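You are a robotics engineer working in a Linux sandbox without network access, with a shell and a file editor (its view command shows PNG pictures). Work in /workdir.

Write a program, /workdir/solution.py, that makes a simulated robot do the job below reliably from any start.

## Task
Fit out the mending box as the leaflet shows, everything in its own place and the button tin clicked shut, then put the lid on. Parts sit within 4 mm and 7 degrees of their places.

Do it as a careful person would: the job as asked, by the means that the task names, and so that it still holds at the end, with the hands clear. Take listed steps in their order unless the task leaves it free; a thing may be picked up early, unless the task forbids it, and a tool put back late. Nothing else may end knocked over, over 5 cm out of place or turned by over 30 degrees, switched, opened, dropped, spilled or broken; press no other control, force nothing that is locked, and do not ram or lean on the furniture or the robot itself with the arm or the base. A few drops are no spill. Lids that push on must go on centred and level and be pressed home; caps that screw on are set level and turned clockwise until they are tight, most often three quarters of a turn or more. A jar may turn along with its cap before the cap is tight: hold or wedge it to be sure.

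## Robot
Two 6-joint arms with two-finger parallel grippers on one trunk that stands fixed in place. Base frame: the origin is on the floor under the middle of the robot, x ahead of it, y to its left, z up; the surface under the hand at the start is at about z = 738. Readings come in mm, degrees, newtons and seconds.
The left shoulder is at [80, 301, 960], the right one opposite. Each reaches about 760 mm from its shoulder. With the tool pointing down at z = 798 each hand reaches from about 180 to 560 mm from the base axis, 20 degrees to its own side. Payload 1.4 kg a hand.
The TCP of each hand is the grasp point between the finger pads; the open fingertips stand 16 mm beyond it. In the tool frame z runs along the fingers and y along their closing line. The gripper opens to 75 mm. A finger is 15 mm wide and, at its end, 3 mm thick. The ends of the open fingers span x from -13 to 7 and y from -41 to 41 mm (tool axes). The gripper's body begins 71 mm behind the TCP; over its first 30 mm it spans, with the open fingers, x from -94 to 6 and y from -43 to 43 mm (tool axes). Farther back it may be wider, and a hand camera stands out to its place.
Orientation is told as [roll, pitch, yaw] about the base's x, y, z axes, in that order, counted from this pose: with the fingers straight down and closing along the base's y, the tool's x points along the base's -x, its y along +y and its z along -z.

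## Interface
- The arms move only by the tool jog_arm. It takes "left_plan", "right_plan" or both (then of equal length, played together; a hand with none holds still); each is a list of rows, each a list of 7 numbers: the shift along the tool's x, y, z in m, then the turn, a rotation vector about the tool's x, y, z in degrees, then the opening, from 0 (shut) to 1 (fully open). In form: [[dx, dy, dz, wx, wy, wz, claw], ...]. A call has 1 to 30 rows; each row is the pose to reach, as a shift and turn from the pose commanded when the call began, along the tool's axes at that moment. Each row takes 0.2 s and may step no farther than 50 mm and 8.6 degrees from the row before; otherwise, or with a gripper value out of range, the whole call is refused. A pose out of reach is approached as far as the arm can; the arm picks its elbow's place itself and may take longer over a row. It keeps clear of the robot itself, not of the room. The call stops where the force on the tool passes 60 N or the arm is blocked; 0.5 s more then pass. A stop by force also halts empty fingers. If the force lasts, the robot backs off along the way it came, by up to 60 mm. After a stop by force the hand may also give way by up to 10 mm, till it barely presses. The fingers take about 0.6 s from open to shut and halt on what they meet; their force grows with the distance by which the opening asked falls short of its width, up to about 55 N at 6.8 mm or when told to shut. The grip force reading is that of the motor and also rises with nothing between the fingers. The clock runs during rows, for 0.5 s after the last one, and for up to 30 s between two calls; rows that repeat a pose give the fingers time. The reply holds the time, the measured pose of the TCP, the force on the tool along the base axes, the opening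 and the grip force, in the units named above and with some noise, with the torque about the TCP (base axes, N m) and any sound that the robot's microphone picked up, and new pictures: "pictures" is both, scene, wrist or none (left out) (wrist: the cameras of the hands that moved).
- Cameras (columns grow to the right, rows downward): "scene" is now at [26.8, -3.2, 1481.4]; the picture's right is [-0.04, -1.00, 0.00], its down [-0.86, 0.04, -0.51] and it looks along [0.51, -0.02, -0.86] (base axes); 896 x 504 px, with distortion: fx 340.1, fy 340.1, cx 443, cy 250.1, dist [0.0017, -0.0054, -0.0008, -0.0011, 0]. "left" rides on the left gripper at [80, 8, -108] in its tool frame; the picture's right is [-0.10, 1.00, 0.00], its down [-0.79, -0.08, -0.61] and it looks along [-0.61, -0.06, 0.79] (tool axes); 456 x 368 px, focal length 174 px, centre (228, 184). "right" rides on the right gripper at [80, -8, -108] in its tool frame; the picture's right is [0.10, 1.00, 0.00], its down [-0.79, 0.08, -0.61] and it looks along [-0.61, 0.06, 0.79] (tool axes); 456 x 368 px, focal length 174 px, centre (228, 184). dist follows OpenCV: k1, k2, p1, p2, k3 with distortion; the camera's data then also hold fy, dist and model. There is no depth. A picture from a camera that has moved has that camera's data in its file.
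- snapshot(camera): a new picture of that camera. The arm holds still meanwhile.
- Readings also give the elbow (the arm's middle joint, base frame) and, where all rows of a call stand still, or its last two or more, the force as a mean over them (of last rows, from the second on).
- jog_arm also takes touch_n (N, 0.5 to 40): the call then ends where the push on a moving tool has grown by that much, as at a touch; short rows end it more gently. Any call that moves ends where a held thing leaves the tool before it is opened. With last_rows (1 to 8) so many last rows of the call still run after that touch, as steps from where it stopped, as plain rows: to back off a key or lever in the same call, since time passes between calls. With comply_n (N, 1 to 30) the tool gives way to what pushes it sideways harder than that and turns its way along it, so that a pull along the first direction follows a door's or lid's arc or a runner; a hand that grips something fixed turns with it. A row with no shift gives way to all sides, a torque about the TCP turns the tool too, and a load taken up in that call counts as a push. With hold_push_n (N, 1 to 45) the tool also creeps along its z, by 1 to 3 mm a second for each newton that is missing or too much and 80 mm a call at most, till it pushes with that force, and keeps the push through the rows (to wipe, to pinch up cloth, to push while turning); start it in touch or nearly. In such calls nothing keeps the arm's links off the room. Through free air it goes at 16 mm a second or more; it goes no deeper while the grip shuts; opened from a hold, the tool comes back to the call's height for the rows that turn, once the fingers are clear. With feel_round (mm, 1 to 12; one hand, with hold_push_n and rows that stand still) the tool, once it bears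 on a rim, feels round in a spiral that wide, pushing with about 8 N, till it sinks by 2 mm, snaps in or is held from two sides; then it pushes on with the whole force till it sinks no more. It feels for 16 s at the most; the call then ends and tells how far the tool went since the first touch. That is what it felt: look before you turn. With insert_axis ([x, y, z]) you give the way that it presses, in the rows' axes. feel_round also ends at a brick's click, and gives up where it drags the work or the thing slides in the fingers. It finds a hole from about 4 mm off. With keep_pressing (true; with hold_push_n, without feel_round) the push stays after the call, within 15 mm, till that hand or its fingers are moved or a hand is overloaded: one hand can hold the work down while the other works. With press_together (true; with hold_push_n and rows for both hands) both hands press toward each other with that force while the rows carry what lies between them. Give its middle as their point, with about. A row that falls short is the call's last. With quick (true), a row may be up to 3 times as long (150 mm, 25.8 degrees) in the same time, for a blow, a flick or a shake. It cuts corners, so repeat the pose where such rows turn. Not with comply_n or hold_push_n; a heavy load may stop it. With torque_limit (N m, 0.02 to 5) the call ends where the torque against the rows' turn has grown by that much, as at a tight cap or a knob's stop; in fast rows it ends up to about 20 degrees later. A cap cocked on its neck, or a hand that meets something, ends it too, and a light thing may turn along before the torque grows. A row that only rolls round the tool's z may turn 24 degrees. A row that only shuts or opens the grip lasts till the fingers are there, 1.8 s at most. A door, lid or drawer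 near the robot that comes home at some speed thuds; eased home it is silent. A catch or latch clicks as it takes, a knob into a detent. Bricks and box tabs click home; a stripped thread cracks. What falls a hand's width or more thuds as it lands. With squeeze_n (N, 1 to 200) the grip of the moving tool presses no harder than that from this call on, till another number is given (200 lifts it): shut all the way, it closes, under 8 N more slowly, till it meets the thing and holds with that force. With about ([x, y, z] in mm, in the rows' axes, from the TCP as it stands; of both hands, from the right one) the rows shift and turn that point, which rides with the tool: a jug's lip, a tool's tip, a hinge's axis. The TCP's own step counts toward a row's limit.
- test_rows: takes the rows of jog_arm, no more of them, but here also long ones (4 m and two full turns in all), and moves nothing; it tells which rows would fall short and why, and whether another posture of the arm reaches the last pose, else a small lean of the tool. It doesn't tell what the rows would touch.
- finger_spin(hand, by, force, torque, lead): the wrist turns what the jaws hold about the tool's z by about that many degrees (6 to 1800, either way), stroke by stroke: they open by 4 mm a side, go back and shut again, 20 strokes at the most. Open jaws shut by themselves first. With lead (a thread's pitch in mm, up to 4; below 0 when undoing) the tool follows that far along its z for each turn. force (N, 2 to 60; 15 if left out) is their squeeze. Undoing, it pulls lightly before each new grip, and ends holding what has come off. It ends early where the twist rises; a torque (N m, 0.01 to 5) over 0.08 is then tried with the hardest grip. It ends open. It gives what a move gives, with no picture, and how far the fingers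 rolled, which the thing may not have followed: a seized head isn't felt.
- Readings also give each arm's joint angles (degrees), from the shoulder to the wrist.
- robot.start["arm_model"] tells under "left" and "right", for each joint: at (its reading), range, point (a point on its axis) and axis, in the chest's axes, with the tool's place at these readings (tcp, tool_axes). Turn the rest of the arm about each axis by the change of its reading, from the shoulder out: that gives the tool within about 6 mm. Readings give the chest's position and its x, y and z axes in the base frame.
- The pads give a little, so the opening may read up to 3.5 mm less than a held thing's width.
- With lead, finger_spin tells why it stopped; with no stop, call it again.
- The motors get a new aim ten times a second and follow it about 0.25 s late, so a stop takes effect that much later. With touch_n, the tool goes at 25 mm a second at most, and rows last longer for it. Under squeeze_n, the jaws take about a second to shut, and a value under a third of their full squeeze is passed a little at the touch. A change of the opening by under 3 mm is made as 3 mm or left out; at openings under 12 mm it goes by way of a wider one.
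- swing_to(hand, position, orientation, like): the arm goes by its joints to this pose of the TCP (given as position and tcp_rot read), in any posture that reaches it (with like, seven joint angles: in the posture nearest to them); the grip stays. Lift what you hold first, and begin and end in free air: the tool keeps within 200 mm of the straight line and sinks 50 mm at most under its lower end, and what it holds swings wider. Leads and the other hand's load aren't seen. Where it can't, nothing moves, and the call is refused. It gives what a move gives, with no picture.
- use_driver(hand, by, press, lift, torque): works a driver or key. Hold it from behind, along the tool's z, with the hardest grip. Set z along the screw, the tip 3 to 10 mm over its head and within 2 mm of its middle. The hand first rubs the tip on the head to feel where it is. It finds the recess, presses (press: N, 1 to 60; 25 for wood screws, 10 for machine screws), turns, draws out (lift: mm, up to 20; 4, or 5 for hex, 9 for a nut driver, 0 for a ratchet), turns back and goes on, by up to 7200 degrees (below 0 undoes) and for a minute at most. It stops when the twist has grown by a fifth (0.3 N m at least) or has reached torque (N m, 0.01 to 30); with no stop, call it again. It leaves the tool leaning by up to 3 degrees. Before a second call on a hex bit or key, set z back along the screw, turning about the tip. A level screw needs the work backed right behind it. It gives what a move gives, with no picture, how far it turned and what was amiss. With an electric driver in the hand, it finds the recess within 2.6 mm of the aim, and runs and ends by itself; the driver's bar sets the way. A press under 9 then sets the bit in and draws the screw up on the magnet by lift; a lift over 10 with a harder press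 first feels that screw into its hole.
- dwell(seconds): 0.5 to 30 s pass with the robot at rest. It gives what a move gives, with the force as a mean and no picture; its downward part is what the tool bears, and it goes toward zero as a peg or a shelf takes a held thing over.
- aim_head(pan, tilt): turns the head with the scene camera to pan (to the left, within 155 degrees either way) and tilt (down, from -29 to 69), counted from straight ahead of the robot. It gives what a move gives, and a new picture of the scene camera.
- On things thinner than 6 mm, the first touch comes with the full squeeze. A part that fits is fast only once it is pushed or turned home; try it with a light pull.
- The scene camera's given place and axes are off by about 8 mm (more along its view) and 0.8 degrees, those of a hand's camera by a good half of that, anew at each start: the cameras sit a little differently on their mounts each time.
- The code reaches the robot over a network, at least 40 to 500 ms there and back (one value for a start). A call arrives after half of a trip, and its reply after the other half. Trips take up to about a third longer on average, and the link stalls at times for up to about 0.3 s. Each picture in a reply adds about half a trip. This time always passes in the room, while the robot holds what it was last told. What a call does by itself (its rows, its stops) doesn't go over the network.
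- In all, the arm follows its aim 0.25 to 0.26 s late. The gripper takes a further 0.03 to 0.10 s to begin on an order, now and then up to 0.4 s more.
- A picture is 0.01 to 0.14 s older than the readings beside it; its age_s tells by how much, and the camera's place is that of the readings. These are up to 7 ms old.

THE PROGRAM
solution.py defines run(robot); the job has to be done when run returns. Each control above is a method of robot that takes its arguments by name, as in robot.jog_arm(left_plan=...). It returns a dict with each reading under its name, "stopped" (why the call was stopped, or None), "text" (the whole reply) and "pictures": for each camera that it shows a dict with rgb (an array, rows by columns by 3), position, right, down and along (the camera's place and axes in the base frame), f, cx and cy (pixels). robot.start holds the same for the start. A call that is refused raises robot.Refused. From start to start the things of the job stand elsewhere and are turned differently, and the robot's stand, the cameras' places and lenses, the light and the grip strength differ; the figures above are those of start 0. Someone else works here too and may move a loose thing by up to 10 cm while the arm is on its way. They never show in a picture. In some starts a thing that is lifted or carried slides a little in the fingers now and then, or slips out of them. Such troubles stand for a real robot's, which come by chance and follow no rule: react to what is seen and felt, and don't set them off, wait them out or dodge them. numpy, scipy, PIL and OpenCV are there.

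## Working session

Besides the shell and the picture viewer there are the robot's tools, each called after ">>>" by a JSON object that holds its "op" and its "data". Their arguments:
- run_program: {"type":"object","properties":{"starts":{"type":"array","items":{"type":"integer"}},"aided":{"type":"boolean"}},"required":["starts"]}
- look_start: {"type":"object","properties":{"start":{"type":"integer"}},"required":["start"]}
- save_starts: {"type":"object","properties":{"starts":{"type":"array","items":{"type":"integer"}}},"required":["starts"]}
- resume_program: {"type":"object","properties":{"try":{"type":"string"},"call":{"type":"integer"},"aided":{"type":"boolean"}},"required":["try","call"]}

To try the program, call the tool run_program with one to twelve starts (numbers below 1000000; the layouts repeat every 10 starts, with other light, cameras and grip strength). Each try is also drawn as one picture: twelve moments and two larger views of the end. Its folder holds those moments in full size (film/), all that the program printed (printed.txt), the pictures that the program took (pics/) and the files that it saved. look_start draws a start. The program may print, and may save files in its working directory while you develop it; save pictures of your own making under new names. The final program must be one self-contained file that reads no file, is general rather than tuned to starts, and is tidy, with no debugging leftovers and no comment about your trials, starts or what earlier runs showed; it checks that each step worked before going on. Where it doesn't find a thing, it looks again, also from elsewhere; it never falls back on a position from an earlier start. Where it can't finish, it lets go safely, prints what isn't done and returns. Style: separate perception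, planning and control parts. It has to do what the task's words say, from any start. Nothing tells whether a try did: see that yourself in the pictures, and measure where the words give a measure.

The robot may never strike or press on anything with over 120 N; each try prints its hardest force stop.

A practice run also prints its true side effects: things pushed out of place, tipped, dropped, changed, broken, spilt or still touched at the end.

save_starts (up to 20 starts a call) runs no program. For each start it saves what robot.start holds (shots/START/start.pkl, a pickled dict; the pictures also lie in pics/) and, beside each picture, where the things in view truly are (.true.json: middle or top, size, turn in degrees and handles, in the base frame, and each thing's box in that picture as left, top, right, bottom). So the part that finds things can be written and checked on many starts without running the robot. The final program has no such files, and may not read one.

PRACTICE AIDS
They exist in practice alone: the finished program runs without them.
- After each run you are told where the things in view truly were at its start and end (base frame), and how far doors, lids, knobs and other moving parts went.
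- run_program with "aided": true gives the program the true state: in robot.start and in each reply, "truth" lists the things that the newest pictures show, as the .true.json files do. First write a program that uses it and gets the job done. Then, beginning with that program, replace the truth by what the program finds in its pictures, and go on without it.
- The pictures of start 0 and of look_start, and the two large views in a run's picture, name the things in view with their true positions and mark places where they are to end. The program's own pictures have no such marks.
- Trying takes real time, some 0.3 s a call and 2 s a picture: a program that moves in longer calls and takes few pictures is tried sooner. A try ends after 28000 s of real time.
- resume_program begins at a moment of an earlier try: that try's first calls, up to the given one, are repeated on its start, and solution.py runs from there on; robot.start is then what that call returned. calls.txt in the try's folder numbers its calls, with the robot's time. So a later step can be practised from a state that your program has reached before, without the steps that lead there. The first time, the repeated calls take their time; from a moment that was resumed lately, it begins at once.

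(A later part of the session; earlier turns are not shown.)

```bash
cd /workdir && cat src/c_vision.py src/c_vision2.py
```

```text
# ======================================================================================
# Perception
# ======================================================================================

class View:
    """A picture with a pinhole camera; told is the camera's pose as given, T as estimated."""

    def __init__(self, picture, camera=None, reply=None):
        self.camera, self.reply, self.hands, self.spotter, self.registered = camera, reply, [], None, False
        self.f, self.centre = picture["f"], np.array([picture["cx"], picture["cy"]]) - 0.5
        self.rgb = np.asarray(picture["rgb"], np.float32)
        if picture.get("dist") is not None:
            K = np.array([[self.f, 0, self.centre[0]], [0, self.f, self.centre[1]], [0, 0, 1]])
            real = K.copy()
            real[1, 1] = picture.get("fy", self.f)
            maps = cv2.initUndistortRectifyMap(real, np.asarray(picture["dist"], float), None, K,
                                               self.rgb.shape[1::-1], cv2.CV_32FC1)
            self.rgb = np.clip(cv2.remap(self.rgb, *maps, cv2.INTER_CUBIC, borderMode=cv2.BORDER_REPLICATE), 0, 255)
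        self.size = np.array(self.rgb.shape[1::-1])
        self.told = np.eye(4)
        self.told[:3, :3] = Rotation.from_matrix(np.c_[picture["right"], picture["down"], picture["along"]]).as_matrix()
        self.told[:3, 3] = picture["position"]
        self.T = self.told.copy()

    @property
    def eye(self):
        return self.T[:3, 3]

    def project(self, points):
        local = (points - self.eye) @ self.T[:3, :3]
        return local[..., :2] / np.maximum(local[..., 2:], 1e-3) * self.f + self.centre

    def rays(self, pixels):
        flat = (np.asarray(pixels, float) - self.centre) / self.f
        return unit(np.concatenate([flat, np.ones_like(flat[..., :1])], -1)) @ self.T[:3, :3].T

    def on_level(self, pixels, z):
        rays = self.rays(pixels)
        return self.eye + rays * ((z - self.eye[2]) / np.minimum(rays[..., 2:], -1e-3))

    def shows(self, pixels, margin=0):
        return ((pixels > margin) & (pixels < self.size - 1 - margin)).all(-1)

    def sees(self, points, bodies, slack):
        """Which of the points are in the picture and not hidden by the bodies."""
        return self.shows(self.project(points), 5) & unhidden(points, self.eye, bodies, slack)

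    def sample(self, pixels, image=None):
        """Interpolated values of the picture, or of a map of its size, at a 2-D array of pixels."""
        return cv2.remap(self.rgb if image is None else image, np.float32(pixels), None, cv2.INTER_LINEAR,
                         borderMode=cv2.BORDER_REPLICATE)


class Outline:
    """The visible edges of a body in a view, each with the colours expected across it."""

    ACROSS = np.arange(-3.25, 3.3, 0.5)

    def __init__(self, view, body, others):
        self.view, self.body = view, body
        scene = [body] + [b for b in others if b.name != body.name]
        points, tangents = body.edges(view.eye)
        world = body.outward(points)
        keep = np.flatnonzero(view.shows(view.project(world), 4))
        offset = world[keep] - view.eye
        distance = np.linalg.norm(offset, axis=1)
        keep = keep[trace(scene, view.eye, offset / distance[:, None])[0] > distance - 0.3]
        pixels = view.project(world[keep])
        along = unit(view.project(body.outward(points[keep] + 0.1 * tangents[keep])) - pixels)
        normals = along[:, ::-1] * [1, -1]
        rays = view.rays(pixels[:, None] + self.ACROSS[:, None] * normals[:, None])
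        colours = trace(scene, view.eye, rays.reshape(-1, 3))[1].reshape(-1, len(self.ACROSS), 3)
        steps = np.diff(colours, axis=1)
        clear = np.linalg.norm(steps[:, steps.shape[1] // 2], axis=1) > 22
        self.points, self.pixels, self.normals = points[keep][clear], pixels[clear], normals[clear]
        self.index = keep[clear]
        self.flanks = tint(colours[clear][:, [3, -4]])
        self.plain = np.linalg.norm(steps[clear][:, [3, 4, 5, 7, 8, 9]], axis=-1).sum(1) < 20
        self.steps = ndimage.gaussian_filter1d(steps[clear], 1.7, axis=1, mode="constant")

    def __len__(self):
        return len(self.points)

    def match(self, span):
        """Scores how well the picture agrees with each edge at shifts up to span pixels across it.

        Either the colours change across the edge as expected, or there is a step between the expected hues in any light.
        """
        self.shifts = np.arange(-2 * span, 2 * span + 1) / 2
        across = np.arange(-3.25 - span, 3.3 + span, 0.5)
        line = self.pixels[:, None] + across[:, None] * self.normals[:, None]
        along = (self.normals[:, ::-1] * [1, -1])[:, None]
        colours = sum(self.view.sample(line + k * along) for k in (-0.8, 0, 0.8)) / 3
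        count = self.steps.shape[1]
        window, peak = np.float32(np.exp(-0.5 * ((np.arange(count) - count // 2) / [[4.0], [1.7]]) ** 2))
        slides = np.lib.stride_tricks.sliding_window_view(np.diff(colours, axis=1), count, axis=1)
        common = np.einsum("nsck,nkc->ns", slides, self.steps * window[:, None])
        power = np.einsum("nsck,k->ns", slides * slides, window) + 40
        expected = (self.steps ** 2).sum(2) @ window[:, None]
        step = np.linalg.norm(slides @ (peak * window), axis=-1) / np.sqrt(peak ** 2 @ window * power)
        tints = tint(colours)
        gaps = np.stack([tints[:, k:k + len(self.shifts)] for k in (3, count - 3)], 2) - self.flanks[:, None]
        alike = np.exp(-0.5 * (gaps ** 2).sum(2) @ np.square([0.4, 0.4, 0.15])) * self.plain[:, None]
        self.scores = np.maximum(common / np.sqrt(expected * (power + 0.08 * expected)), step * alike)

    def offsets(self):
        """How far each edge has moved across itself since the outline was taken."""
        return ((self.view.project(self.body.outward(self.points)) - self.pixels) * self.normals).sum(1)

    def best(self, near, spread):
        """Each edge's most likely shift, given that it lies about so near to a guess, and its score."""
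        s = self.scores
        peaks = np.where((s[:, 1:-1] >= s[:, :-2]) & (s[:, 1:-1] > s[:, 2:]), s[:, 1:-1], 0)
        k = (peaks ** 3 / (1 + ((self.shifts[1:-1] - near[:, None]) / spread) ** 2)).argmax(1) + 1
        rows = np.arange(len(s))
        a, b, c = s[rows, k - 1], s[rows, k], s[rows, k + 1]
        return self.shifts[k] + np.clip(0.25 * (c - a) / np.maximum(2 * b - a - c, 1e-6), -0.5, 0.5), peaks[rows, k - 1]

    def confirmed(self):
        """Which of the edges the picture shows where the body now puts them."""
        now = self.offsets()
        shift, score = self.best(now, 0.7)
        return (score > 0.5) & (np.abs(shift - now) < 1)


def agreement(outlines, doubt):
    """The share of the edges that are confirmed, reckoned as if there were so many more that are not."""
    return float(sum(outline.confirmed().sum() for outline in outlines) / (sum(map(len, outlines)) + doubt))


def fit(arrange, count, sights, spans=(5, 2), extra=None):
    """Fits models to pictures.

    arrange(x) places cameras and bodies by count numbers that are a priori standard normal.
    sights() gives (view, body, other bodies) for all that is to be compared. extra(), if given,
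    returns further residuals in units of their uncertainty. Returns x, its covariance and the outlines.
    """
    x, covariance, outlines = np.zeros(count), np.eye(count), []
    for span in spans:
        arrange(x)
        outlines = [o for o in (Outline(*sight) for sight in sights()) if len(o) >= 6]
        if not outlines:
            break

        def readings(values):
            arrange(values)
            return np.concatenate([o.offsets() for o in outlines] + [extra() if extra else []])

        for outline in outlines:
            outline.match(span)
        base = readings(x)
        J = np.array([readings(x + 1e-3 * e) - base for e in np.eye(count)]).T / 1e-3
        ends = np.cumsum([len(o) for o in outlines])
        step = np.zeros(count)
        for spread in np.geomspace(span * 0.8, 0.45, 9):
            now = base + J @ step
            wanted, weights = np.zeros(len(base)), np.ones(len(base))
            for outline, end in zip(outlines, ends):
                rows = slice(end - len(outline), end)
                wanted[rows], score = outline.best(now[rows], spread)
                trust = np.clip((score - 0.3) / 0.5, 0, 1) ** 2 / (1 + ((wanted[rows] - now[rows]) / spread / 1.5) ** 2) ** 2
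                weights[rows] = trust / (spread ** 2 * (1 + len(outline) / 150))
            covariance = np.linalg.inv(J.T @ (J * weights[:, None]) + np.eye(count))
            step = covariance @ (J.T @ (weights * (wanted - base)) - x)
        x = x + step
    arrange(x)
    return x, covariance, outlines


def search(arrange, trials, sight):
    """Of many trial values for arrange, the one whose edges fall best on those of the picture."""
    arrange(np.zeros(trials.shape[1]))
    outline = Outline(*sight)
    view, body = outline.view, outline.body
    if len(outline) < 6:
        return np.zeros(trials.shape[1])
    some = np.linspace(0, len(outline) - 1, min(len(outline), 400)).astype(int)
    drift = []
    for e in np.eye(trials.shape[1]):
        arrange(1e-3 * e)
        drift.append((view.project(body.outward(outline.points[some])) - outline.pixels[some]) / 1e-3)
    smooth = cv2.GaussianBlur(view.rgb, (0, 0), 1.2)
    slopes = [cv2.Sobel(smooth, -1, *order, scale=1 / 8) for order in ((1, 0), (0, 1))]
    strength = np.sqrt((slopes[0] ** 2 + slopes[1] ** 2).sum(2, keepdims=True) + 60)
    expected = unit(outline.steps[some, 5:8].sum(1))
    scores = []
    for batch in np.array_split(trials, 1 + len(trials) // 1000):
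        pixels = outline.pixels[some] + np.tensordot(batch, drift, 1)
        scores.append(sum(np.einsum("tnc,nc->t", view.sample(pixels, slopes[k] / strength) * view.shows(pixels)[..., None],
                                    expected * outline.normals[some, k, None]) for k in (0, 1)))
    best = trials[np.concatenate(scores).argmax()]
    arrange(best)
    return best


def grid(*ranges):
    """All combinations of steps within each (reach, step) to either side of zero."""
    axes = [np.arange(-int(reach / step), int(reach / step) + 1) * step for reach, step in ranges]
    return np.stack(np.meshgrid(*axes, indexing="ij"), -1).reshape(-1, len(axes)).astype(float)


UNLIKE = 2.3
CELL = 4.0
MAP = np.stack(np.meshgrid(np.arange(40, 960, CELL), np.arange(-900, 1000, CELL), [0.0]), -1)[:, :, 0]
REACHES = np.array([np.linalg.norm((MAP - SHOULDERS[side])[..., :2], axis=-1) for side in SIDES])


def chroma(rgb):
    """Two numbers for the hue and depth of a colour, and the logarithm of its brightness."""
    total = rgb.sum(-1, keepdims=True) + 45
    return np.concatenate([rgb @ np.float32([[0.71, 0.41], [-0.71, 0.41], [0, -0.82]]) / total, np.log(total)], -1)


def tint(rgb):
    """A colour in units of how much the look of one paint varies."""
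    c = chroma(rgb)
    depth = np.linalg.norm(c[..., :2], axis=-1, keepdims=True) + 1e-6
    return np.concatenate([2.8 * c[..., :2] * np.arcsinh(depth / 0.1) / depth, 2.2 * c[..., 2:]], -1)


def unlike(gap):
    return np.minimum(np.log1p((gap * gap).sum(-1)), UNLIKE)


def unlike_paint(seen, expected):
    """How badly a tint fits an expected one; it may well be darker, for lying in a shadow."""
    gap = seen - expected
    gap[..., 2] = np.maximum(gap[..., 2], 0.6 * gap[..., 2])
    return unlike(gap)


def pixel_grid(width, height):
    return np.stack(np.meshgrid(np.arange(width), np.arange(height)), -1)


def blurred(image, sigma):
    return cv2.GaussianBlur(np.float32(image), (0, 0), sigma)


def commonest(hues, usual):
    """The most frequent of the hues that are not far from the usual one."""
    weights = np.exp(-0.5 * ((hues - usual) ** 2).sum(1) / 0.028 ** 2)
    counts = np.histogram2d(*(hues - usual).T, 81, [(-0.1, 0.1)] * 2, weights=weights)[0]
    return usual + (np.array(np.unravel_index(blurred(counts, 3).argmax(), counts.shape)) - 40) * 0.2 / 81


def expanse(hues, hue):
    """Where a picture has one hue, which may drift slowly across it."""
    gaps, drift = blurred(hues - hue, 1.4), 0
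    for _ in range(3):
        alike = np.linalg.norm(gaps - drift, axis=-1) < 0.0115
        drift = blurred(gaps * alike[..., None], 20) / (blurred(alike, 20)[..., None] + 0.05)
    return alike


def room_within(area):
    """How far each cell of an area of the map lies from its border."""
    return np.minimum(cv2.distanceTransform(np.uint8(area), cv2.DIST_L2, 5), 1e4) * CELL


def grown(area, distance):
    return room_within(~area) <= distance if distance > 0 else room_within(area) > -distance


def pieces(area, gap=0):
    """The cells of each connected piece of an area, the largest first."""
    labels, count = ndimage.label(grown(area, gap) if gap else area)
    return sorted((MAP[area & (labels == k + 1)] for k in range(count)), key=len, reverse=True)


def corners_of(cells):
    """The corners of the convex outline of some cells, anticlockwise."""
    corners = cv2.approxPolyDP(cv2.convexHull(np.float32(cells[:, :2])), CELL, True)[:, 0]
    return np.c_[corners, np.zeros(len(corners))]


def best_rectangle(values, seed):
    """The cells of the rectangle round a point over which the values of the map's cells add up to the most."""
    def span(steps, weights):
        sums, zero = np.cumsum(np.bincount(steps.ravel() - steps.min(), weights.ravel())), -steps.min()
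        return (steps > sums[:zero].argmin() - zero) & (steps <= sums[zero:].argmax())

    def at_angle(angle):
        xs, ys, _ = np.moveaxis(np.int32(((MAP - seed) @ spin(angle)[:3, :3] / CELL).round()), -1, 0)
        wide = span(ys, values * span(xs, values))
        return wide & span(xs, values * wide)

    return max(map(at_angle, np.arange(-45, 45, 0.75)), key=lambda cells: values[cells].sum())


def covered(outlines):
    """The cells of the map that lie within any of some convex outlines."""
    cells = np.zeros(MAP.shape[:2], np.uint8)
    for corners in outlines:
        cv2.fillConvexPoly(cells, cv2.convexHull(np.int32(((corners - MAP[0, 0])[:, :2] / CELL).round())), 1)
    return cells > 0


def round_about(places, radius):
    return covered(place + radius * ring(16) for place in places)


def footprints(bodies):
    return covered(body.outward(body.corners) for body in bodies)


class Spotter:
    """Finds things in one view by their colours, where the backdrop does not explain the picture."""

    def __init__(self, view, backdrop, level, top):
        self.view, self.backdrop = view, backdrop
        shape = view.rgb.shape[:2]
        depth, expected, owner = trace(backdrop, view.eye, view.rays(pixel_grid(*view.size)).reshape(-1, 3))
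        grounds = np.array([body.solids[0].paint for body in backdrop] + ["table"])[owner].reshape(shape)
        colours = chroma(blurred(view.rgb, 0.7))
        strange, light, cover = np.full(shape, UNLIKE), np.zeros(shape), np.full(shape, 1e-3)
        spots = view.on_level(pixel_grid(*view.size), level)[..., :2]
        over_top = view.sample((spots - MAP[0, 0, :2]) / CELL, np.float32(top)) > 0.5
        misfits, hues = {paint: np.full(shape, np.inf) for paint in ("table", "tray")}, {"table": 1.0}
        self.clear, self.vivid = grounds != "hand", np.linalg.norm(colours[..., :2], axis=-1) > 0.2
        for paint in misfits:
            usual, samples = chroma(np.float32(PAINT[paint])), colours[(grounds == paint) & over_top][::7]
            if len(samples) < 50:
                continue
            hues[paint] = commonest(samples[:, :2], usual[:2])
            off = (colours[..., :2] - hues[paint]) / 0.02
            bright = colours[..., 2] > np.median(samples[:, 2]) + 0.33
            misfits[paint] = (off * off).sum(-1) + 2 * bright
            bare = (grounds == paint) & (misfits[paint] < 2)
            for _ in range(2):
                weight, total = blurred(bare, 10) + 1e-4, blurred(bare * (colours[..., 2] - usual[2]), 10)
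                brighter = colours[..., 2] - usual[2] - total / weight
                bare &= np.abs(brighter) < 0.3
            light, cover = light + total, cover + weight
            gap = np.dstack([off, np.maximum(brighter, 0) / 0.14, np.minimum(brighter, 0) / 0.55])
            strange = np.minimum(strange, np.where(weight > 0.01, unlike(gap), UNLIKE))
        if view.camera == "scene":
            self.bare = self.clear & expanse(colours[..., :2], hues["table"])
            self.like_tray = misfits["tray"] < np.minimum(misfits["table"], 2)
        light = np.clip(blurred(light, 12) / blurred(cover, 12), -0.8, 0.4)
        self.lit = np.float32(view.rgb * np.exp(-0.8 * light)[..., None])
        built = np.where(np.isin(grounds, ("table", "tray")), UNLIKE, unlike_paint(tint(self.lit), tint(expected).reshape(*shape, 3)))
        built[(grounds == "table") & ~over_top] = 1.0
        built[grounds == "paper"] *= 0.75
        built[~self.clear] = 0
        self.strange = np.float32(np.minimum(strange, ndimage.minimum_filter(built, 3)))
        self.screen = np.float32(np.where(np.isin(grounds, ("paper", "basket")), depth.reshape(shape), 1e4))

    def mapped(self, image, level):
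        pixels = self.view.project(MAP + UP * level)
        return (self.view.sample(pixels, np.float32(image)) > 0.5) & self.view.shows(pixels)

    def places(self, body, level, others, area, count):
        """Where within an area of the table's map the body's colours gather most."""
        view = self.view
        points = MAP + UP * level
        pixels = view.project(points)
        strange = self.strange.copy()
        for other in others:
            corners = view.project(other.outward(other.corners))
            if np.abs(corners).max() < 5000:
                cv2.fillConvexPoly(strange, cv2.convexHull(np.int32(corners.round())), 0)
        seen = tint(view.sample(pixels, self.lit))
        shades = tint(np.outer((1, 0.7, 0.45), PAINT[body.paint]))
        gain = view.sample(pixels, strange) - 0.4 - np.min([unlike(seen - shade) for shade in shades], 0)
        unscreened = view.sample(pixels, self.screen) > np.linalg.norm(points - view.eye, axis=-1)
        gain = np.maximum(gain, 0) * view.shows(pixels) * grown(area, 30) * unscreened
        width = 0.4 * body.reach / CELL
        gain = (blurred(gain, width) - 0.8 * blurred(gain, 2.2 * width)) * area
        places, least = [], 0.1 * max(gain.max(), 0.02)
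        while len(places) < count and gain.max() > least:
            places.append(points[np.unravel_index(gain.argmax(), gain.shape)])
            gain[np.linalg.norm(points - places[-1], axis=-1) < max(0.85 * body.reach, 20)] = 0
        return places


class Patch:
    """A small square of a view around a place, in which poses of a thing are compared with the picture."""

    def __init__(self, spotter, thing, place, others, leeway):
        self.view, self.thing, self.place = view, _, _ = spotter.view, thing, place
        distance, along = length(place - view.eye), unit(place - view.eye)
        self.grain = max(thing.grain, 0.6 * distance / view.f)
        self.width, self.slide = 2 * int(thing.reach * thing.scale * 1.1 / self.grain) + 7, int(leeway / self.grain)
        right = unit(np.cross(along, view.T[:3, 1]))
        self.axes = np.array([right, np.cross(along, right)]) * self.grain
        size = self.width + 2 * self.slide
        points = place + (pixel_grid(size, size) - size // 2) @ self.axes
        pixels, rays = view.project(points), unit(points - view.eye)
        self.seen = tint(view.sample(pixels, spotter.lit))
        depth, colour, owner = (a.reshape(size, size, *a.shape[1:]) for a in trace(others + spotter.backdrop, view.eye, rays.reshape(-1, 3)))
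        explained = np.where((owner >= 0) & (owner < len(others)), 0.7 * unlike_paint(self.seen, tint(colour)), UNLIKE)
        self.strange = np.minimum(view.sample(pixels, spotter.strange), ndimage.minimum_filter(explained, 3))
        self.open = (depth > distance - 0.6 * thing.reach) & view.shows(pixels)
        self.rays = rays[self.slide:size - self.slide, self.slide:size - self.slide].reshape(-1, 3)
        self.gains = {}

    def gain(self, key, colour):
        """How much better than the backdrop this colour explains each pixel, for each slide."""
        if key not in self.gains:
            gain = np.float32((self.strange - 0.3 - unlike_paint(self.seen, tint(colour))) * self.open)
            self.gains[key] = np.lib.stride_tricks.sliding_window_view(gain, (2 * self.slide + 1,) * 2)
        return self.gains[key]

    def centred(self, T, point):
        """The pose shifted on its level until the thing's middle is seen at a point."""
        middle = self.thing.at(T).centre
        return moved(T, self.view.on_level(self.view.project(point), middle[2]) - middle) if self.slide else T

    def match(self, T):
        """Slides the thing to where it explains most; gives the area explained, the area in view and the pose."""
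        T = self.centred(T, self.place)
        _, colour, owner = trace([self.thing.at(T)], self.view.eye, self.rays)
        gap, nearest = ndimage.distance_transform_edt(owner.reshape(-1, self.width) < 0, return_indices=True)
        rows, columns = np.nonzero(gap <= 3)
        colour = colour.reshape(-1, self.width, 3)[tuple(nearest[:, rows, columns])]
        keys, firsts, groups = np.unique(np.round(np.log(colour) * 5) @ [1, 64, 4096], return_index=True, return_inverse=True)
        inside, beside, total = gap[rows, columns] == 0, gap[rows, columns] > 1, np.zeros((2 * self.slide + 1,) * 2)
        for group, (key, first) in enumerate(zip(keys, firsts)):
            gain, own, rim = self.gain(key, colour[first]), inside & (groups == group), beside & (groups == group)
            total += gain[rows[own], columns[own]].sum(0) - 0.8 * np.maximum(gain[rows[rim], columns[rim]], 0).sum(0)
        down, across = np.unravel_index(total.argmax(), total.shape)
        in_view = self.open[rows[inside] + down, columns[inside] + across].sum()
        T = self.centred(T, self.place + (np.array([across, down]) - self.slide) @ self.axes)
        return total.max() / (UNLIKE - 0.3) * self.grain ** 2, in_view * self.grain ** 2, T
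```

```bash
cd /workdir && cat src/d_calibration.py && sed -n 1,70p src/b_models.py
```

```text
def tool_read(reply, side):
    T = pose(reply[side + "_position"])
    T[:3, :3] = Rotation.from_euler("xyz", reply[side + "_tcp_rot"], degrees=True).as_matrix() * [-1, 1, -1]
    return T


class Calibration:
    """A Kalman filter for the errors of arms and cameras, with the box as its measuring mark."""

    ARM_SPREADS = {
        "base": (2.5, 2.5, 3.0, 0.3, 0.3, 0.01),
        "joints": (0.6, 0.4, 0.4, 2.2, 1.8, 2.2),
        "sag": (0.3, 0.15, 0.08),
        "play": (0.08, 0.05, 0.04, 0.06, 0.04, 0.08),
        "stretch": (5.0, 7.0, 7.0),
        "tool": (0.8, 0.5, 1.3, 0.3, 0.3, 0.3),
    }
    USUAL_SAG = np.array([0.4, 0.1, 0.22])
    LAG = np.array([0.10, 0.06, 0.02, 0.03, 0.03, 0.05])
    TRUE_POSTURE = np.array([0.0, 35.0, 70.0, 75.0, 0.0, 0.0])

    def __init__(self, start):
        spreads = {"box": (200, 200, 15, 30), "scale": (0.05,), "scene": (5, 5, 9, 0.6, 0.6, 0.6)}
        spreads.update({(side, key): spread for side in SIDES for key, spread in self.ARM_SPREADS.items()})
        ends = np.cumsum([len(spread) for spread in spreads.values()])
        self.slots = {key: np.arange(end - len(spreads[key]), end) for key, end in zip(spreads, ends)}
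        self.state, self.covariance = np.zeros(ends[-1]), np.diag(np.concatenate(list(spreads.values())) ** 2)
        self.state[self.slots["scale"]] = 1.0
        self.joints = {side: joints_for(side, tool_read(start, side)) for side in SIDES}
        self.sense = {side: np.zeros(6) for side in SIDES}
        self.mounts = {side: inverse(tool_read(start, side)) @ View(start["pictures"][side]).told for side in SIDES}

    def __getitem__(self, key):
        return self.state[self.slots[key]]

    @property
    def box_pose(self):
        return pose(self["box"][:3], UP * self["box"][3])

    @property
    def scale(self):
        return self["scale"][0]

    def joint_errors(self, side, joints):
        """By how much the joints truly stand beyond their readings."""
        levers = np.subtract(*(np.sin(np.radians(np.cumsum(q[1:4]))) for q in (joints, self.TRUE_POSTURE)))
        loads = np.cumsum((levers * [0.55, 0.35, 0.1])[::-1])[::-1] / [1.0, 0.45, 0.1]
        sag = np.r_[0, (self.USUAL_SAG + self[side, "sag"]) * loads, 0, 0]
        return self[side, "joints"] + self[side, "play"] + sag - self.LAG * self.sense[side]

    def base_error(self, side):
        """The arm's misplacement as a whole; straight ahead the joints' errors hardly shift the TCP."""
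        read, true = (joint_frames(side, self.TRUE_POSTURE + error)[-1][:3, 3] for error in (0, self[side, "joints"]))
        return moved(np.eye(4), self[side, "base"][:3] + read - true, self[side, "base"][3:], read)

    def stretch(self, side, joints=None):
        """How nearly straight an arm is, from 0 to 1; the more it is, the farther it strays from its reading."""
        return np.interp((self.joints[side] if joints is None else joints)[2], (23, 48), (1, 0))

    def true_tool(self, side, read):
        joints = joints_for(side, read)
        bent = joint_frames(side, joints + self.joint_errors(side, joints))[-1] @ inverse(joint_frames(side, joints)[-1])
        stray = carry(spin(joints[0]), self[side, "stretch"]) * self.stretch(side, joints)
        return moved(self.base_error(side) @ bent @ read @ pose(*self[side, "tool"].reshape(2, 3)), stray)

    def reading_for(self, side, tool):
        """The reading at which the tool truly has this pose."""
        read = tool
        for _ in range(4):
            read = moved(read, *difference(tool, self.true_tool(side, read)).reshape(2, 3))
        return read

    def room(self, side, tools):
        """How far tool poses lie within the arm's range: in degrees of a joint, or in mm of its stretch or from itself."""
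        tools = inverse(self.base_error(side)) @ tools
        from_itself = camera_room(side, tools) - 6
        tools[..., :3, 3] -= self[side, "stretch"][0] * unit((tools[..., :3, 3] - SHOULDERS[side]) * (1, 1, 0))
        joints = joints_for(side, tools) - self[side, "joints"]
        rooms = np.minimum(joints - JOINT_LIMITS[0], JOINT_LIMITS[1] - joints)
        rooms[..., 2] = np.minimum(rooms[..., 2], 515.6 - 516.2 * np.cos(np.radians(joints[..., 2] - 13.8) / 2))
        return np.minimum(rooms.min(-1), from_itself)

    def camera_pose(self, view):
        if view.camera == "scene":
            return view.told @ pose(*self["scene"].reshape(2, 3))
        return self.true_tool(view.camera, tool_read(view.reply, view.camera)) @ self.mounts[view.camera]

    def travelled(self, side, read):
        """Follows the arm: each joint lags against its last turn, and its other play is forgotten as it turns."""
        turns = joints_for(side, read) - self.joints[side]
        self.joints[side] = self.joints[side] + turns
        self.sense[side] = np.clip(self.sense[side] + turns / 0.12, -1, 1)
        slots = self.slots[side, "play"]
        kept = np.exp(-np.abs(turns).max() / 25) * (0.8 + 0.2 * np.exp(-np.abs(turns) / 0.3))
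        self.state[slots] *= kept
        self.covariance[slots] *= kept[:, None]
        self.covariance[:, slots] *= kept
        self.covariance[slots, slots] += (1 - kept ** 2) * np.square(self.ARM_SPREADS["play"])
        slots = self.slots[side, "stretch"]
        self.covariance[slots, slots] = self.covariance[slots, slots].clip(3 ** 2)

    def hand_is_off(self, side, shift):
        """Takes in that the hand of a stretched arm stands off by a shift from where it was thought to be."""
        self.state[self.slots[side, "stretch"]] += carry(spin(-self.joints[side][0]), shift) / max(self.stretch(side), 0.6)

    def arm_may_be_off(self, side):
        slots = self.slots[side, "play"]
        self.covariance[slots, slots] += 8 * np.square(self.ARM_SPREADS["play"])

    def box_may_have_moved(self, distance):
        slots = self.slots["box"]
        self.covariance[slots, slots] += np.square([distance, distance, 0, distance / 2.5])

    def fix_frame(self):
        """From now on the box's present pose and size count as true, so that things found stay where they are."""
        slots = np.r_[self.slots["box"], self.slots["scale"]]
        tied = self.covariance[slots]
        self.covariance = self.covariance - tied.T @ np.linalg.solve(tied[:, slots] * (1 + 1e-6), tied)

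    def mount_camera(self, side, views):
        """Finds how a camera sits on its hand from the open fingers, which stay sharp in the mean of its views."""
        view, given = copy.copy(views[0]), self.mounts[side]
        view.rgb = np.mean([v.rgb for v in views], 0)
        sight = view, Body("fingers", finger_solids(FULL_OPENING), np.eye(4)), [Body("palm", palm_solids(FULL_OPENING), np.eye(4))]

        def arrange(x):
            view.T = moved(given, x[:3] * 3, x[3:] * 0.3)

        search(arrange, grid(*[(3, 0.33)] * 3, *[(0, 1)] * 3), sight)
        given = view.T
        fit(arrange, 6, lambda: [sight], (6, 4, 2))
        self.mounts[side] = view.T

    def learn(self, view, box, noise, limit=np.inf):
        """Takes in a view that was fitted to the box, unless it is more surprising than the limit.

        noise is the covariance of the camera's fitted pose. Returns the surprise, which is about 6 as a rule.
        """
        seen = inverse(box.T) @ view.T

        def misfit(state):
            self.state = state
            scaled = seen.copy()
            scaled[:3, 3] *= self.scale / box.scale
            return difference(self.box_pose @ scaled, self.camera_pose(view))

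        before = state = self.state.copy()
        for _ in range(2):
            base = misfit(state)
            J = np.array([misfit(state + 1e-4 * e) - base for e in np.eye(len(state))]).T / 1e-4
            news = J @ (state - before) - base
            weight = np.linalg.inv(J @ self.covariance @ J.T + noise)
            gain = self.covariance @ J.T @ weight
            state = before + gain @ news
        self.state, surprise = before, news @ weight @ news
        if surprise < limit:
            self.state, self.covariance = state, self.covariance - gain @ J @ self.covariance
            self.covariance = (self.covariance + self.covariance.T) / 2
        return surprise


# ======================================================================================
# Models of the robot and of the things, the things at nominal size
# ======================================================================================

PAINT = {
    "table": (109, 124, 106), "tray": (70, 74, 78), "lining": (160, 146, 120), "walnut": (130, 84, 48),
    "beech": (195, 155, 100), "ply": (215, 188, 138), "oak": (130, 94, 58), "hole": (34, 22, 12), "hand": (55, 54, 52),
    "white": (200, 195, 185), "yellow": (205, 165, 35), "red": (160, 38, 34), "green": (42, 106, 48), "blue": (44, 76, 155),
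    "black": (38, 38, 36), "purple": (104, 58, 135), "cap": (240, 236, 224), "gold": (185, 145, 55), "silver": (210, 208, 205),
    "grey": (125, 123, 120), "crimson": (168, 50, 52), "orange": (222, 98, 44), "pink": (222, 132, 165), "tin": (50, 105, 145),
    "buttons": (135, 125, 100), "paper": (215, 210, 203), "basket": (150, 145, 130), "dull gold": (92, 52, 16),
    "dull silver": (90, 88, 86),
}
METALS, MOTLEY = ("gold", "silver"), ("buttons",)

# The six joints that move, each counted about its own axis.
SHOULDERS = {"left": np.array([60.0, 300.0, 960.0]), "right": np.array([60.0, -300.0, 960.0])}
OUTWARD = {"left": 1, "right": -1}
JOINT_OFFSETS = ((0, 0, 0), (20, 0, 0), (0, 0, 264), (-60, 0, 245), (0, 0, 73.9), (0, 0, 0))
JOINT_AXES = np.eye(3)[[2, 1, 1, 1, 0, 2]]
JOINT_LIMITS = np.array([[-120, -80, 19, -86, -84, -116], [120, 116, 168, 86, 84, 116]])
WRIST_TO_TCP = np.array([44.0, 0.0, 166.4])
FULL_OPENING = 75.0
CAMERA = block((75, 99), (-20, 20), (-130, -106), "hand")


def joint_frames(side, joints):
    """The frame of each joint and, last, that of the tool."""
    frames = [pose(SHOULDERS[side])]
    for offset, axis, angle in zip(JOINT_OFFSETS, JOINT_AXES, joints):
        frames.append(frames[-1] @ pose(offset, axis * angle))
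    return frames[1:] + [frames[-1] @ pose(WRIST_TO_TCP)]


def joints_for(side, tools):
    """Joint angles for a tool pose or an array of them; out of reach the elbow comes out straight."""
    x, z = tools[..., :3, 0], tools[..., :3, 2]
    wrist = tools[..., :3, 3] - tools[..., :3, :3] @ WRIST_TO_TCP - SHOULDERS[side]
    out = unit(wrist * [1, 1, 0])
    pitch = np.arctan2((z * out).sum(-1), z[..., 2]) % (2 * np.pi)
    far, high = (wrist * out).sum(-1) - 20 - 73.9 * np.sin(pitch), wrist[..., 2] - 73.9 * np.cos(pitch)
    upper, fore = 264.0, np.hypot(60, 245)
    bend = np.arccos(np.clip((far ** 2 + high ** 2 - upper ** 2 - fore ** 2) / (2 * upper * fore), -1, 1))
    shoulder = np.arctan2(far, high) - np.arctan2(fore * np.sin(bend), upper + fore * np.cos(bend))
    elbow = bend + np.arctan2(60, 245)
    level = out * np.cos(pitch)[..., None] - UP * np.sin(pitch)[..., None]
    return np.degrees(np.stack([np.arctan2(out[..., 1], out[..., 0]), shoulder, elbow, pitch - shoulder - elbow,
                                np.arcsin(np.clip((z * np.cross(out, UP)).sum(-1), -1, 1)),
                                np.arctan2((np.cross(level, x) * z).sum(-1), (level * x).sum(-1))], -1))


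def camera_room(side, tools):
    """How far a hand's camera stays clear of its own upper arm, for a tool pose or an array of them."""
    azimuth, lean = np.radians(np.moveaxis(joints_for(side, tools)[..., :2, None], -2, 0))
    out = np.cos(azimuth) * (1, 0, 0) + np.sin(azimuth) * (0, 1, 0)
    upper, way = out * np.sin(lean) + UP * np.cos(lean), tools[..., :3, :] @ [*CAMERA.middle, 1] - SHOULDERS[side] - 20 * out
    return np.linalg.norm(way - upper * (way * upper).sum(-1, keepdims=True).clip(0), axis=-1) - 73


def reachable(side, tool):
    """The tool pose itself, or else one that the arm allows: nearer or farther out, or turned a little about the TCP."""
    for _ in range(150):
        joints, out = joints_for(side, tool), unit((tool[:3, 3] - SHOULDERS[side]) * (1, 1, 0))
        allowed = np.clip(joints, *JOINT_LIMITS)
        if camera_room(side, tool) < 0:
            tool = moved(tool, out)
        elif np.abs(joints - allowed).max() < 0.2:
            return tool
```

```bash
cd /workdir && sed -n 1,290p src/e_world.py
```

```text
USUAL_TABLE = 740.0
LONG, LARGE = 80, 150
DOUBTFUL, SURE = 0.09, 0.25
ASKEW = 4.5

# How far a pose may be off, as three shifts and three turns; between the fingers they are along the tool's axes.
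LOOSE, SHIFTED, SEATED = (4, 4, 5, 10, 10, 10), (3, 3, 3, 0.3, 0.3, 1), (1.5, 1.5, 2.5, 3, 3, 3)
HELD, SLIPPED, SWIVELLED = (1.5, 1, 1.5, 0.15, 0.15, 0.15), (3, 1, 3, 1, 7, 1), (2, 2, 2, 6, 6, 6)


def resting(thing):
    slide = max(2 * thing.grain, 3.5)
    return slide, slide, 0.9, 0.3, 0.3, min(np.degrees(1.5 * slide / thing.reach), 12)


def claim(body):
    """How strongly the pictures speak for a match, against one of another thing in its place."""
    return body.certainty * body.reach


def twins(a, b):
    """Whether two different things look the same."""
    return a.name != b.name and a.paint == b.paint and a.reach == b.reach


def best(bodies):
    return max(filter(None, bodies), key=lambda body: body.merit, default=None)


def best_supported(bodies):
    return max(bodies, key=lambda body: body.support)


def disc(radius):
    shifts = grid((radius, 1), (radius, 1), (0, 1))
    return shifts[np.linalg.norm(shifts, axis=1) <= radius]


class World:
    """What is known about the things on the table, and how pictures add to it."""

    def __init__(self, start):
        self.start_afresh(start)

    def start_afresh(self, start):
        self.calibration = Calibration(start)
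        self.box = Thing("box", box_solids())
        self.table, self.top = USUAL_TABLE, (np.abs(MAP[..., :2] - (480, 50)) < (330, 680)).all(-1)
        self.balance = dict.fromkeys(("scene", *SIDES), 1)
        self.trays, self.furniture, self.steps, self.parts = [], [], [], []

    def fixed(self):
        return [thing for thing in (self.box, PLATFORM, *self.trays, *self.furniture) if thing.T is not None]

    def known(self, but=None):
        return [part for part in self.parts if part.T is not None and (but is None or part.name != but.name)]

    def large(self):
        return [self.box] + self.trays + [part for part in self.known() if part.reach > LARGE]

    def over_box(self, body):
        return body.T is not None and (np.abs(self.box.inward(body.centre)[:2]) < self.box.corners.max(0)[:2]).all()

    def glazed(self):
        """Whether the lid is over the box; its glass dims and mirrors what is under it."""
        return self.over_box(self.parts[-1])

    def neighbours(self, thing):
        return [part for part in self.known(thing) if part.reach <= LARGE]

    def rivals(self, body):
        """The loose parts that are thought to be in the very room that a body takes up."""
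        return [part for part in self.neighbours(body) if not part.seated and max(
            (clearance(a.samples(), [b], 5) < 1.5).mean() for a, b in ((body, part), (part, body))) > 0.3]

    def unsure(self):
        return [part for part in self.parts if part.certainty <= SURE and not part.seated]

    def perches(self, thing):
        """The loose parts that are wide and low enough for a small thing to rest on them."""
        return [part for part in self.neighbours(thing) if thing.reach < LONG and not part.seated and part.certainty > SURE
                and (np.ptp(part.outward(part.corners), axis=0) * (1, 1, -1) > (40, 40, -25)).all()]

    def perch_under(self, point, thing):
        return next((perch for perch in self.perches(thing) if length((point - perch.centre)[:2]) < 0.9 * perch.reach), None)

    def ground(self, point, thing):
        """The height of what a thing would rest on at a point."""
        if perch := self.perch_under(point, thing):
            return perch.top
        for holder in self.trays + [self.box] * bool(self.parts):
            if (np.abs(holder.inward(point)[:2]) < holder.bounds[0, 1, :2]).all():
                return self.table + holder.bounds[0, 1, 2] * holder.scale
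        return self.table

    def seat(self, part):
        return self.box.T @ part.seat

    def at_seat(self, part):
        """Whether a part's pose is that of its seat, as nearly as it can be seen; under its lid the box may have slid unseen."""
        home = part.at(part.likest(self.seat(part), part.T))
        strays = part.outward(part.corners) - home.outward(part.corners)
        if part.reach > LARGE:
            return np.abs(strays).max() < 20 and -5 < strays[:, 2].min() and strays[:, 2].max() < 4
        return (length((part.centre - home.centre) / (3.5, 3.5, 5)) < 1 and part.gap(part.T, home.T)[1] < max(6, 150 / part.reach)
                and np.linalg.norm(strays, axis=1).max() < 8)

    def intruder(self, part):
        """A loose part that lies in the seat of this one, or in the way down to it."""
        way = np.vstack([part.at(raised(self.seat(part), height)).samples() for height in (0, part.mouth)])
        return next((body for body in self.known(part) if not body.seated and body.certainty > SURE
                     and clearance(way, [body], 5).min() < 2), None)

    def lookouts(self):
        """Places over which to look for something that is missing, the likeliest first."""
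        holders = self.trays[:1] + [self.box]
        places = [holder.outward(np.multiply(holder.bounds[0, 1], corner)) for holder in holders
                  for corner in ((0.5, 0.5, 0), (-0.5, -0.5, 0), (0.6, -0.6, 0), (-0.6, 0.6, 0))]
        spread = MAP[::55, ::55][(self.top & (REACHES.min(0) < 700) & ~footprints(self.furniture + holders))[::55, ::55]]
        return places + sorted(spread, key=lambda place: length(place - holders[0].centre))

    # ---- views

    def view(self, reply, camera):
        view = View(reply["pictures"][camera], camera, reply)
        view.rgb = view.rgb * self.balance[camera]
        return self.place_camera(view)

    def place_camera(self, view):
        """Gives the view the camera pose and the hands that the readings imply."""
        view.T, view.spotter, view.hands = self.calibration.camera_pose(view), None, []
        for side in SIDES:
            tool = self.calibration.true_tool(side, tool_read(view.reply, side))
            view.hands.append(hand_body(round(view.reply[side + "_grip_width"])).at(tool))
            view.hands += limb_bodies(side, tool) if side != view.camera else []
        return view

    def balance_colours(self, views):
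        """Takes the colour cast of one camera from how it sees the lining of the empty box."""
        floor = self.box.outward(grid((120, 8), (70, 8), (0, 1)) + UP * FLOOR)
        seen = np.vstack([view.sample(view.project(floor)[None])[0][view.sees(floor, [self.box] + view.hands, 0.1)]
                          for view in views]) + 1
        cast = np.median(seen / seen.mean(1, keepdims=True), 0) * np.mean(PAINT["lining"]) / PAINT["lining"]
        self.balance[views[0].camera] = gains = np.float32(cast ** -0.7)
        for view in views:
            view.rgb, view.spotter = view.rgb * gains, None

    def spotter(self, view, thing):
        backdrop = [body for body in self.fixed() + self.known() if body.reach > LARGE and body.name != thing.name] + view.hands
        if view.spotter is None or view.spotter.backdrop != backdrop:
            view.spotter = Spotter(view, backdrop, self.table, self.top)
        return view.spotter

    def in_view(self, part, view):
        """The share of the part that the view shows."""
        return view.sees(part.samples(), self.fixed() + self.known(part) + view.hands, 5).mean()

    # ---- the box as the measuring mark

    def overlooks_box(self, view):
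        return view.eye[2] > self.table + 95 and length(view.eye - self.box.centre) < 480 and view.shows(view.project(self.box.centre))

    def register(self, view, swing=0.0, limit=40, least=0.35):
        """Fits the camera of a view to the box and learns from that; swing is how far its aim may be off."""
        expected = self.place_camera(view).T
        own = view.hands[0 if view.camera == "left" else -1] if view.camera in SIDES else None

        def sight():
            hands = [body.at(view.T @ inverse(expected) @ body.T) if body is own else body for body in view.hands]
            return view, self.box, self.known() + self.trays + hands

        def aim(x):
            view.T = moved(expected, turn=x, about=own.outward((-44, 0, -100)) if own else None)

        def arrange(x):
            view.T = moved(guess, *(x * spreads).reshape(2, 3))

        if swing:
            search(aim, grid(*[(swing, swing / 10)] * 3), sight())
        guess, spreads = view.T, np.repeat((10.0, 3.0) if swing else (4.0, 1.0), 3)
        _, covariance, outlines = fit(arrange, 6, lambda: [sight()], (8, 6, 4, 2) if swing else (5, 2))
        view.agreement = agreement(outlines, 30)
        noise = 0.6 * covariance * np.outer(spreads, spreads) + np.diag(np.repeat((0.05, 0.01), 3)) ** 2
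        view.surprise = self.calibration.learn(view, self.box, noise, limit) if view.agreement > least else np.inf
        self.move_box(self.calibration.box_pose)
        self.place_camera(view)
        view.registered = view.surprise < limit
        return view.registered

    def take_bearing(self, view):
        """Registers a view; if it does not fit, then either the arm is off or the box has moved."""
        if self.glazed():
            self.register(view)
            return True
        covariance = self.calibration.covariance.copy()
        for distance, swing, least in ((0, 0, 0.35), (0.7, 0, 0.35), (3, 2, 0.4), (0, 7, 0.5), (15, 7, 0.5)):
            self.calibration.box_may_have_moved(distance)
            if self.register(view, swing, least=least):
                return True
            self.calibration.arm_may_be_off(view.camera)
        self.calibration.covariance = covariance
        return False

    def move_box(self, T):
        for part in self.known():
            if part.seated:
                part.T = T @ inverse(self.box.T) @ part.T
        self.calibration.state[:4] = [*T[:3, 3], heading(T[:3, 0])]
        self.box.T, self.box.scale, self.table = self.calibration.box_pose, self.calibration.scale, T[2, 3]

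    # ---- poses of single things

    def fitted(self, thing, T, views, spreads, axes=np.eye(3)):
        """The thing in the pose near T at which its edges fall on those in the views, of which the last counts as true."""
        body, views = thing.at(T), [copy.copy(view) for view in views]
        centre, cameras = body.centre, [view.T for view in views]

        def arrange(x):
            body.T = moved(T, *(x[:6] * spreads).reshape(2, 3) @ axes.T, centre)
            for view, camera, shift in zip(views, cameras, x[6:].reshape(-1, 3)):
                view.T = moved(camera, shift * (0.25 if view.registered and views[-1].registered else 1.5))

        scenery = self.fixed() + self.known(thing)
        spans = (7, 5, 3, 2) if thing.reach > LONG else (3, 2) if views[-1].camera == "scene" else (6, 3, 2)
        outlines = fit(arrange, 3 + 3 * len(views), lambda: [(view, body, scenery + view.hands) for view in views], spans)[2]
        body.agreement = agreement(outlines, 4)
        body.support = (body.agreement - 0.3) * sum(map(len, outlines))
        return body

    def rated(self, body, views):
        """Notes on a fitted body how much of the pictures it explains, and how certain that makes it."""
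        rivals = self.rivals(body)
        others = [part for part in self.neighbours(body) if part not in rivals]
        areas = [Patch(self.spotter(view, body), body, body.centre, others, 0).match(body.T)[:2]
                 for view in views if view.shows(view.project(body.centre))]
        explained, in_view = np.sum(areas + [(0, 0)], 0)
        if body.reach > LONG or self.perch_under(body.centre, body):
            explained = max(explained, in_view * (body.agreement - 0.45))
        body.merit = explained * (body.agreement + 0.15)
        body.certainty = body.merit / (in_view + 0.15 * body.reach ** 2)
        stronger = [part for part in self.neighbours(body) if claim(part) > claim(body) or part.seated]
        if any(twins(body, part) and part.certainty > SURE for part in rivals):
            body.merit = body.certainty = 0.0
        if body.merit > 0 and (set(rivals) & set(stronger) or clearance(body.samples(), self.furniture + stronger, 5).min() < -1):
            body.merit, body.certainty = 0.35 * body.merit, 0.35 * body.certainty
        return body

    def accept(self, part, body):
        """Takes a match for the part, and drops the weaker ones of other parts in its place."""
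        for rival in self.rivals(body):
            if claim(rival) < claim(body):
                rival.forget()
        part.T, part.certainty = body.T, body.certainty

    def rested(self, thing, T, view):
        """The nearest resting pose, at the same place in the view, and how many mm it differs from T."""
        ups = np.array([(rest @ thing.symmetries)[:, 2, :3] for rest in thing.rests]).reshape(-1, 3) @ T[:3, :3].T
        up, centre = ups[ups[:, 2].argmax()], thing.at(T).centre
        T = moved(T, turn=unit(np.cross(up, UP)) * angle_between(up, UP), about=centre)
        drop, ray = self.ground(centre, thing) - thing.at(T).foot, unit(centre - view.eye)
        shift = np.r_[ray[:2] * drop * ray[2] / max(ray[2] ** 2, 0.3), drop]
        return moved(T, shift), np.hypot(drop, np.radians(angle_between(up, UP)) * min(thing.reach, 40))

    def refined(self, thing, T, views):
        """The thing fitted and rated near T: at rest on the ground, unless the pictures show that it leans or lies higher."""
        level, off = self.rested(thing, T, views[-1])
        still = self.rated(self.fitted(thing, level, views, resting(thing)), views)
        if off > ASKEW or len(views) > 1:
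            free = self.rated(self.fitted(thing, T if off > ASKEW else still.T, views, LOOSE), views)
            if self.rested(thing, free.T, views[-1])[1] > ASKEW and free.merit > still.merit + (off <= ASKEW) * 0.1 * abs(still.merit):
                return free
        return still

    def spotted(self, thing, views, area):
        """The best match for the thing within an area of the table, as seen in the last view; None if there is none."""
        spotter, matches = self.spotter(views[-1], thing), []
        others = [part for part in self.neighbours(thing) if part not in self.unsure()]
        ways = thing.ways_to_rest(np.degrees(3 * thing.grain / thing.reach))
        middle = np.mean([thing.at(rest).centre[2] - thing.at(rest).foot for rest in thing.rests])
        for place in spotter.places(thing, self.table + middle + 3, others, area, 5 if thing.reach < LARGE else 8):
            patch = Patch(spotter, thing, place, others, max(0.55 * thing.reach, 12))
            foot = [*place[:2], self.ground(place, thing) if isinstance(thing, Part) else self.table]
            found = sorted((patch.match(thing.standing(way, foot)) for way in ways), key=lambda match: -match[0])
            matches += [match for k, match in enumerate(found[:12]) if all(
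                thing.gap(match[2], better[2])[1] > 40 for better in found[:k])]
        bodies, least = [], 0
        for gain, _, T in sorted(matches, key=lambda match: -match[0]):
            if gain > least and len(bodies) < 5 and (area & round_about([thing.at(T).centre], 15)).any():
```

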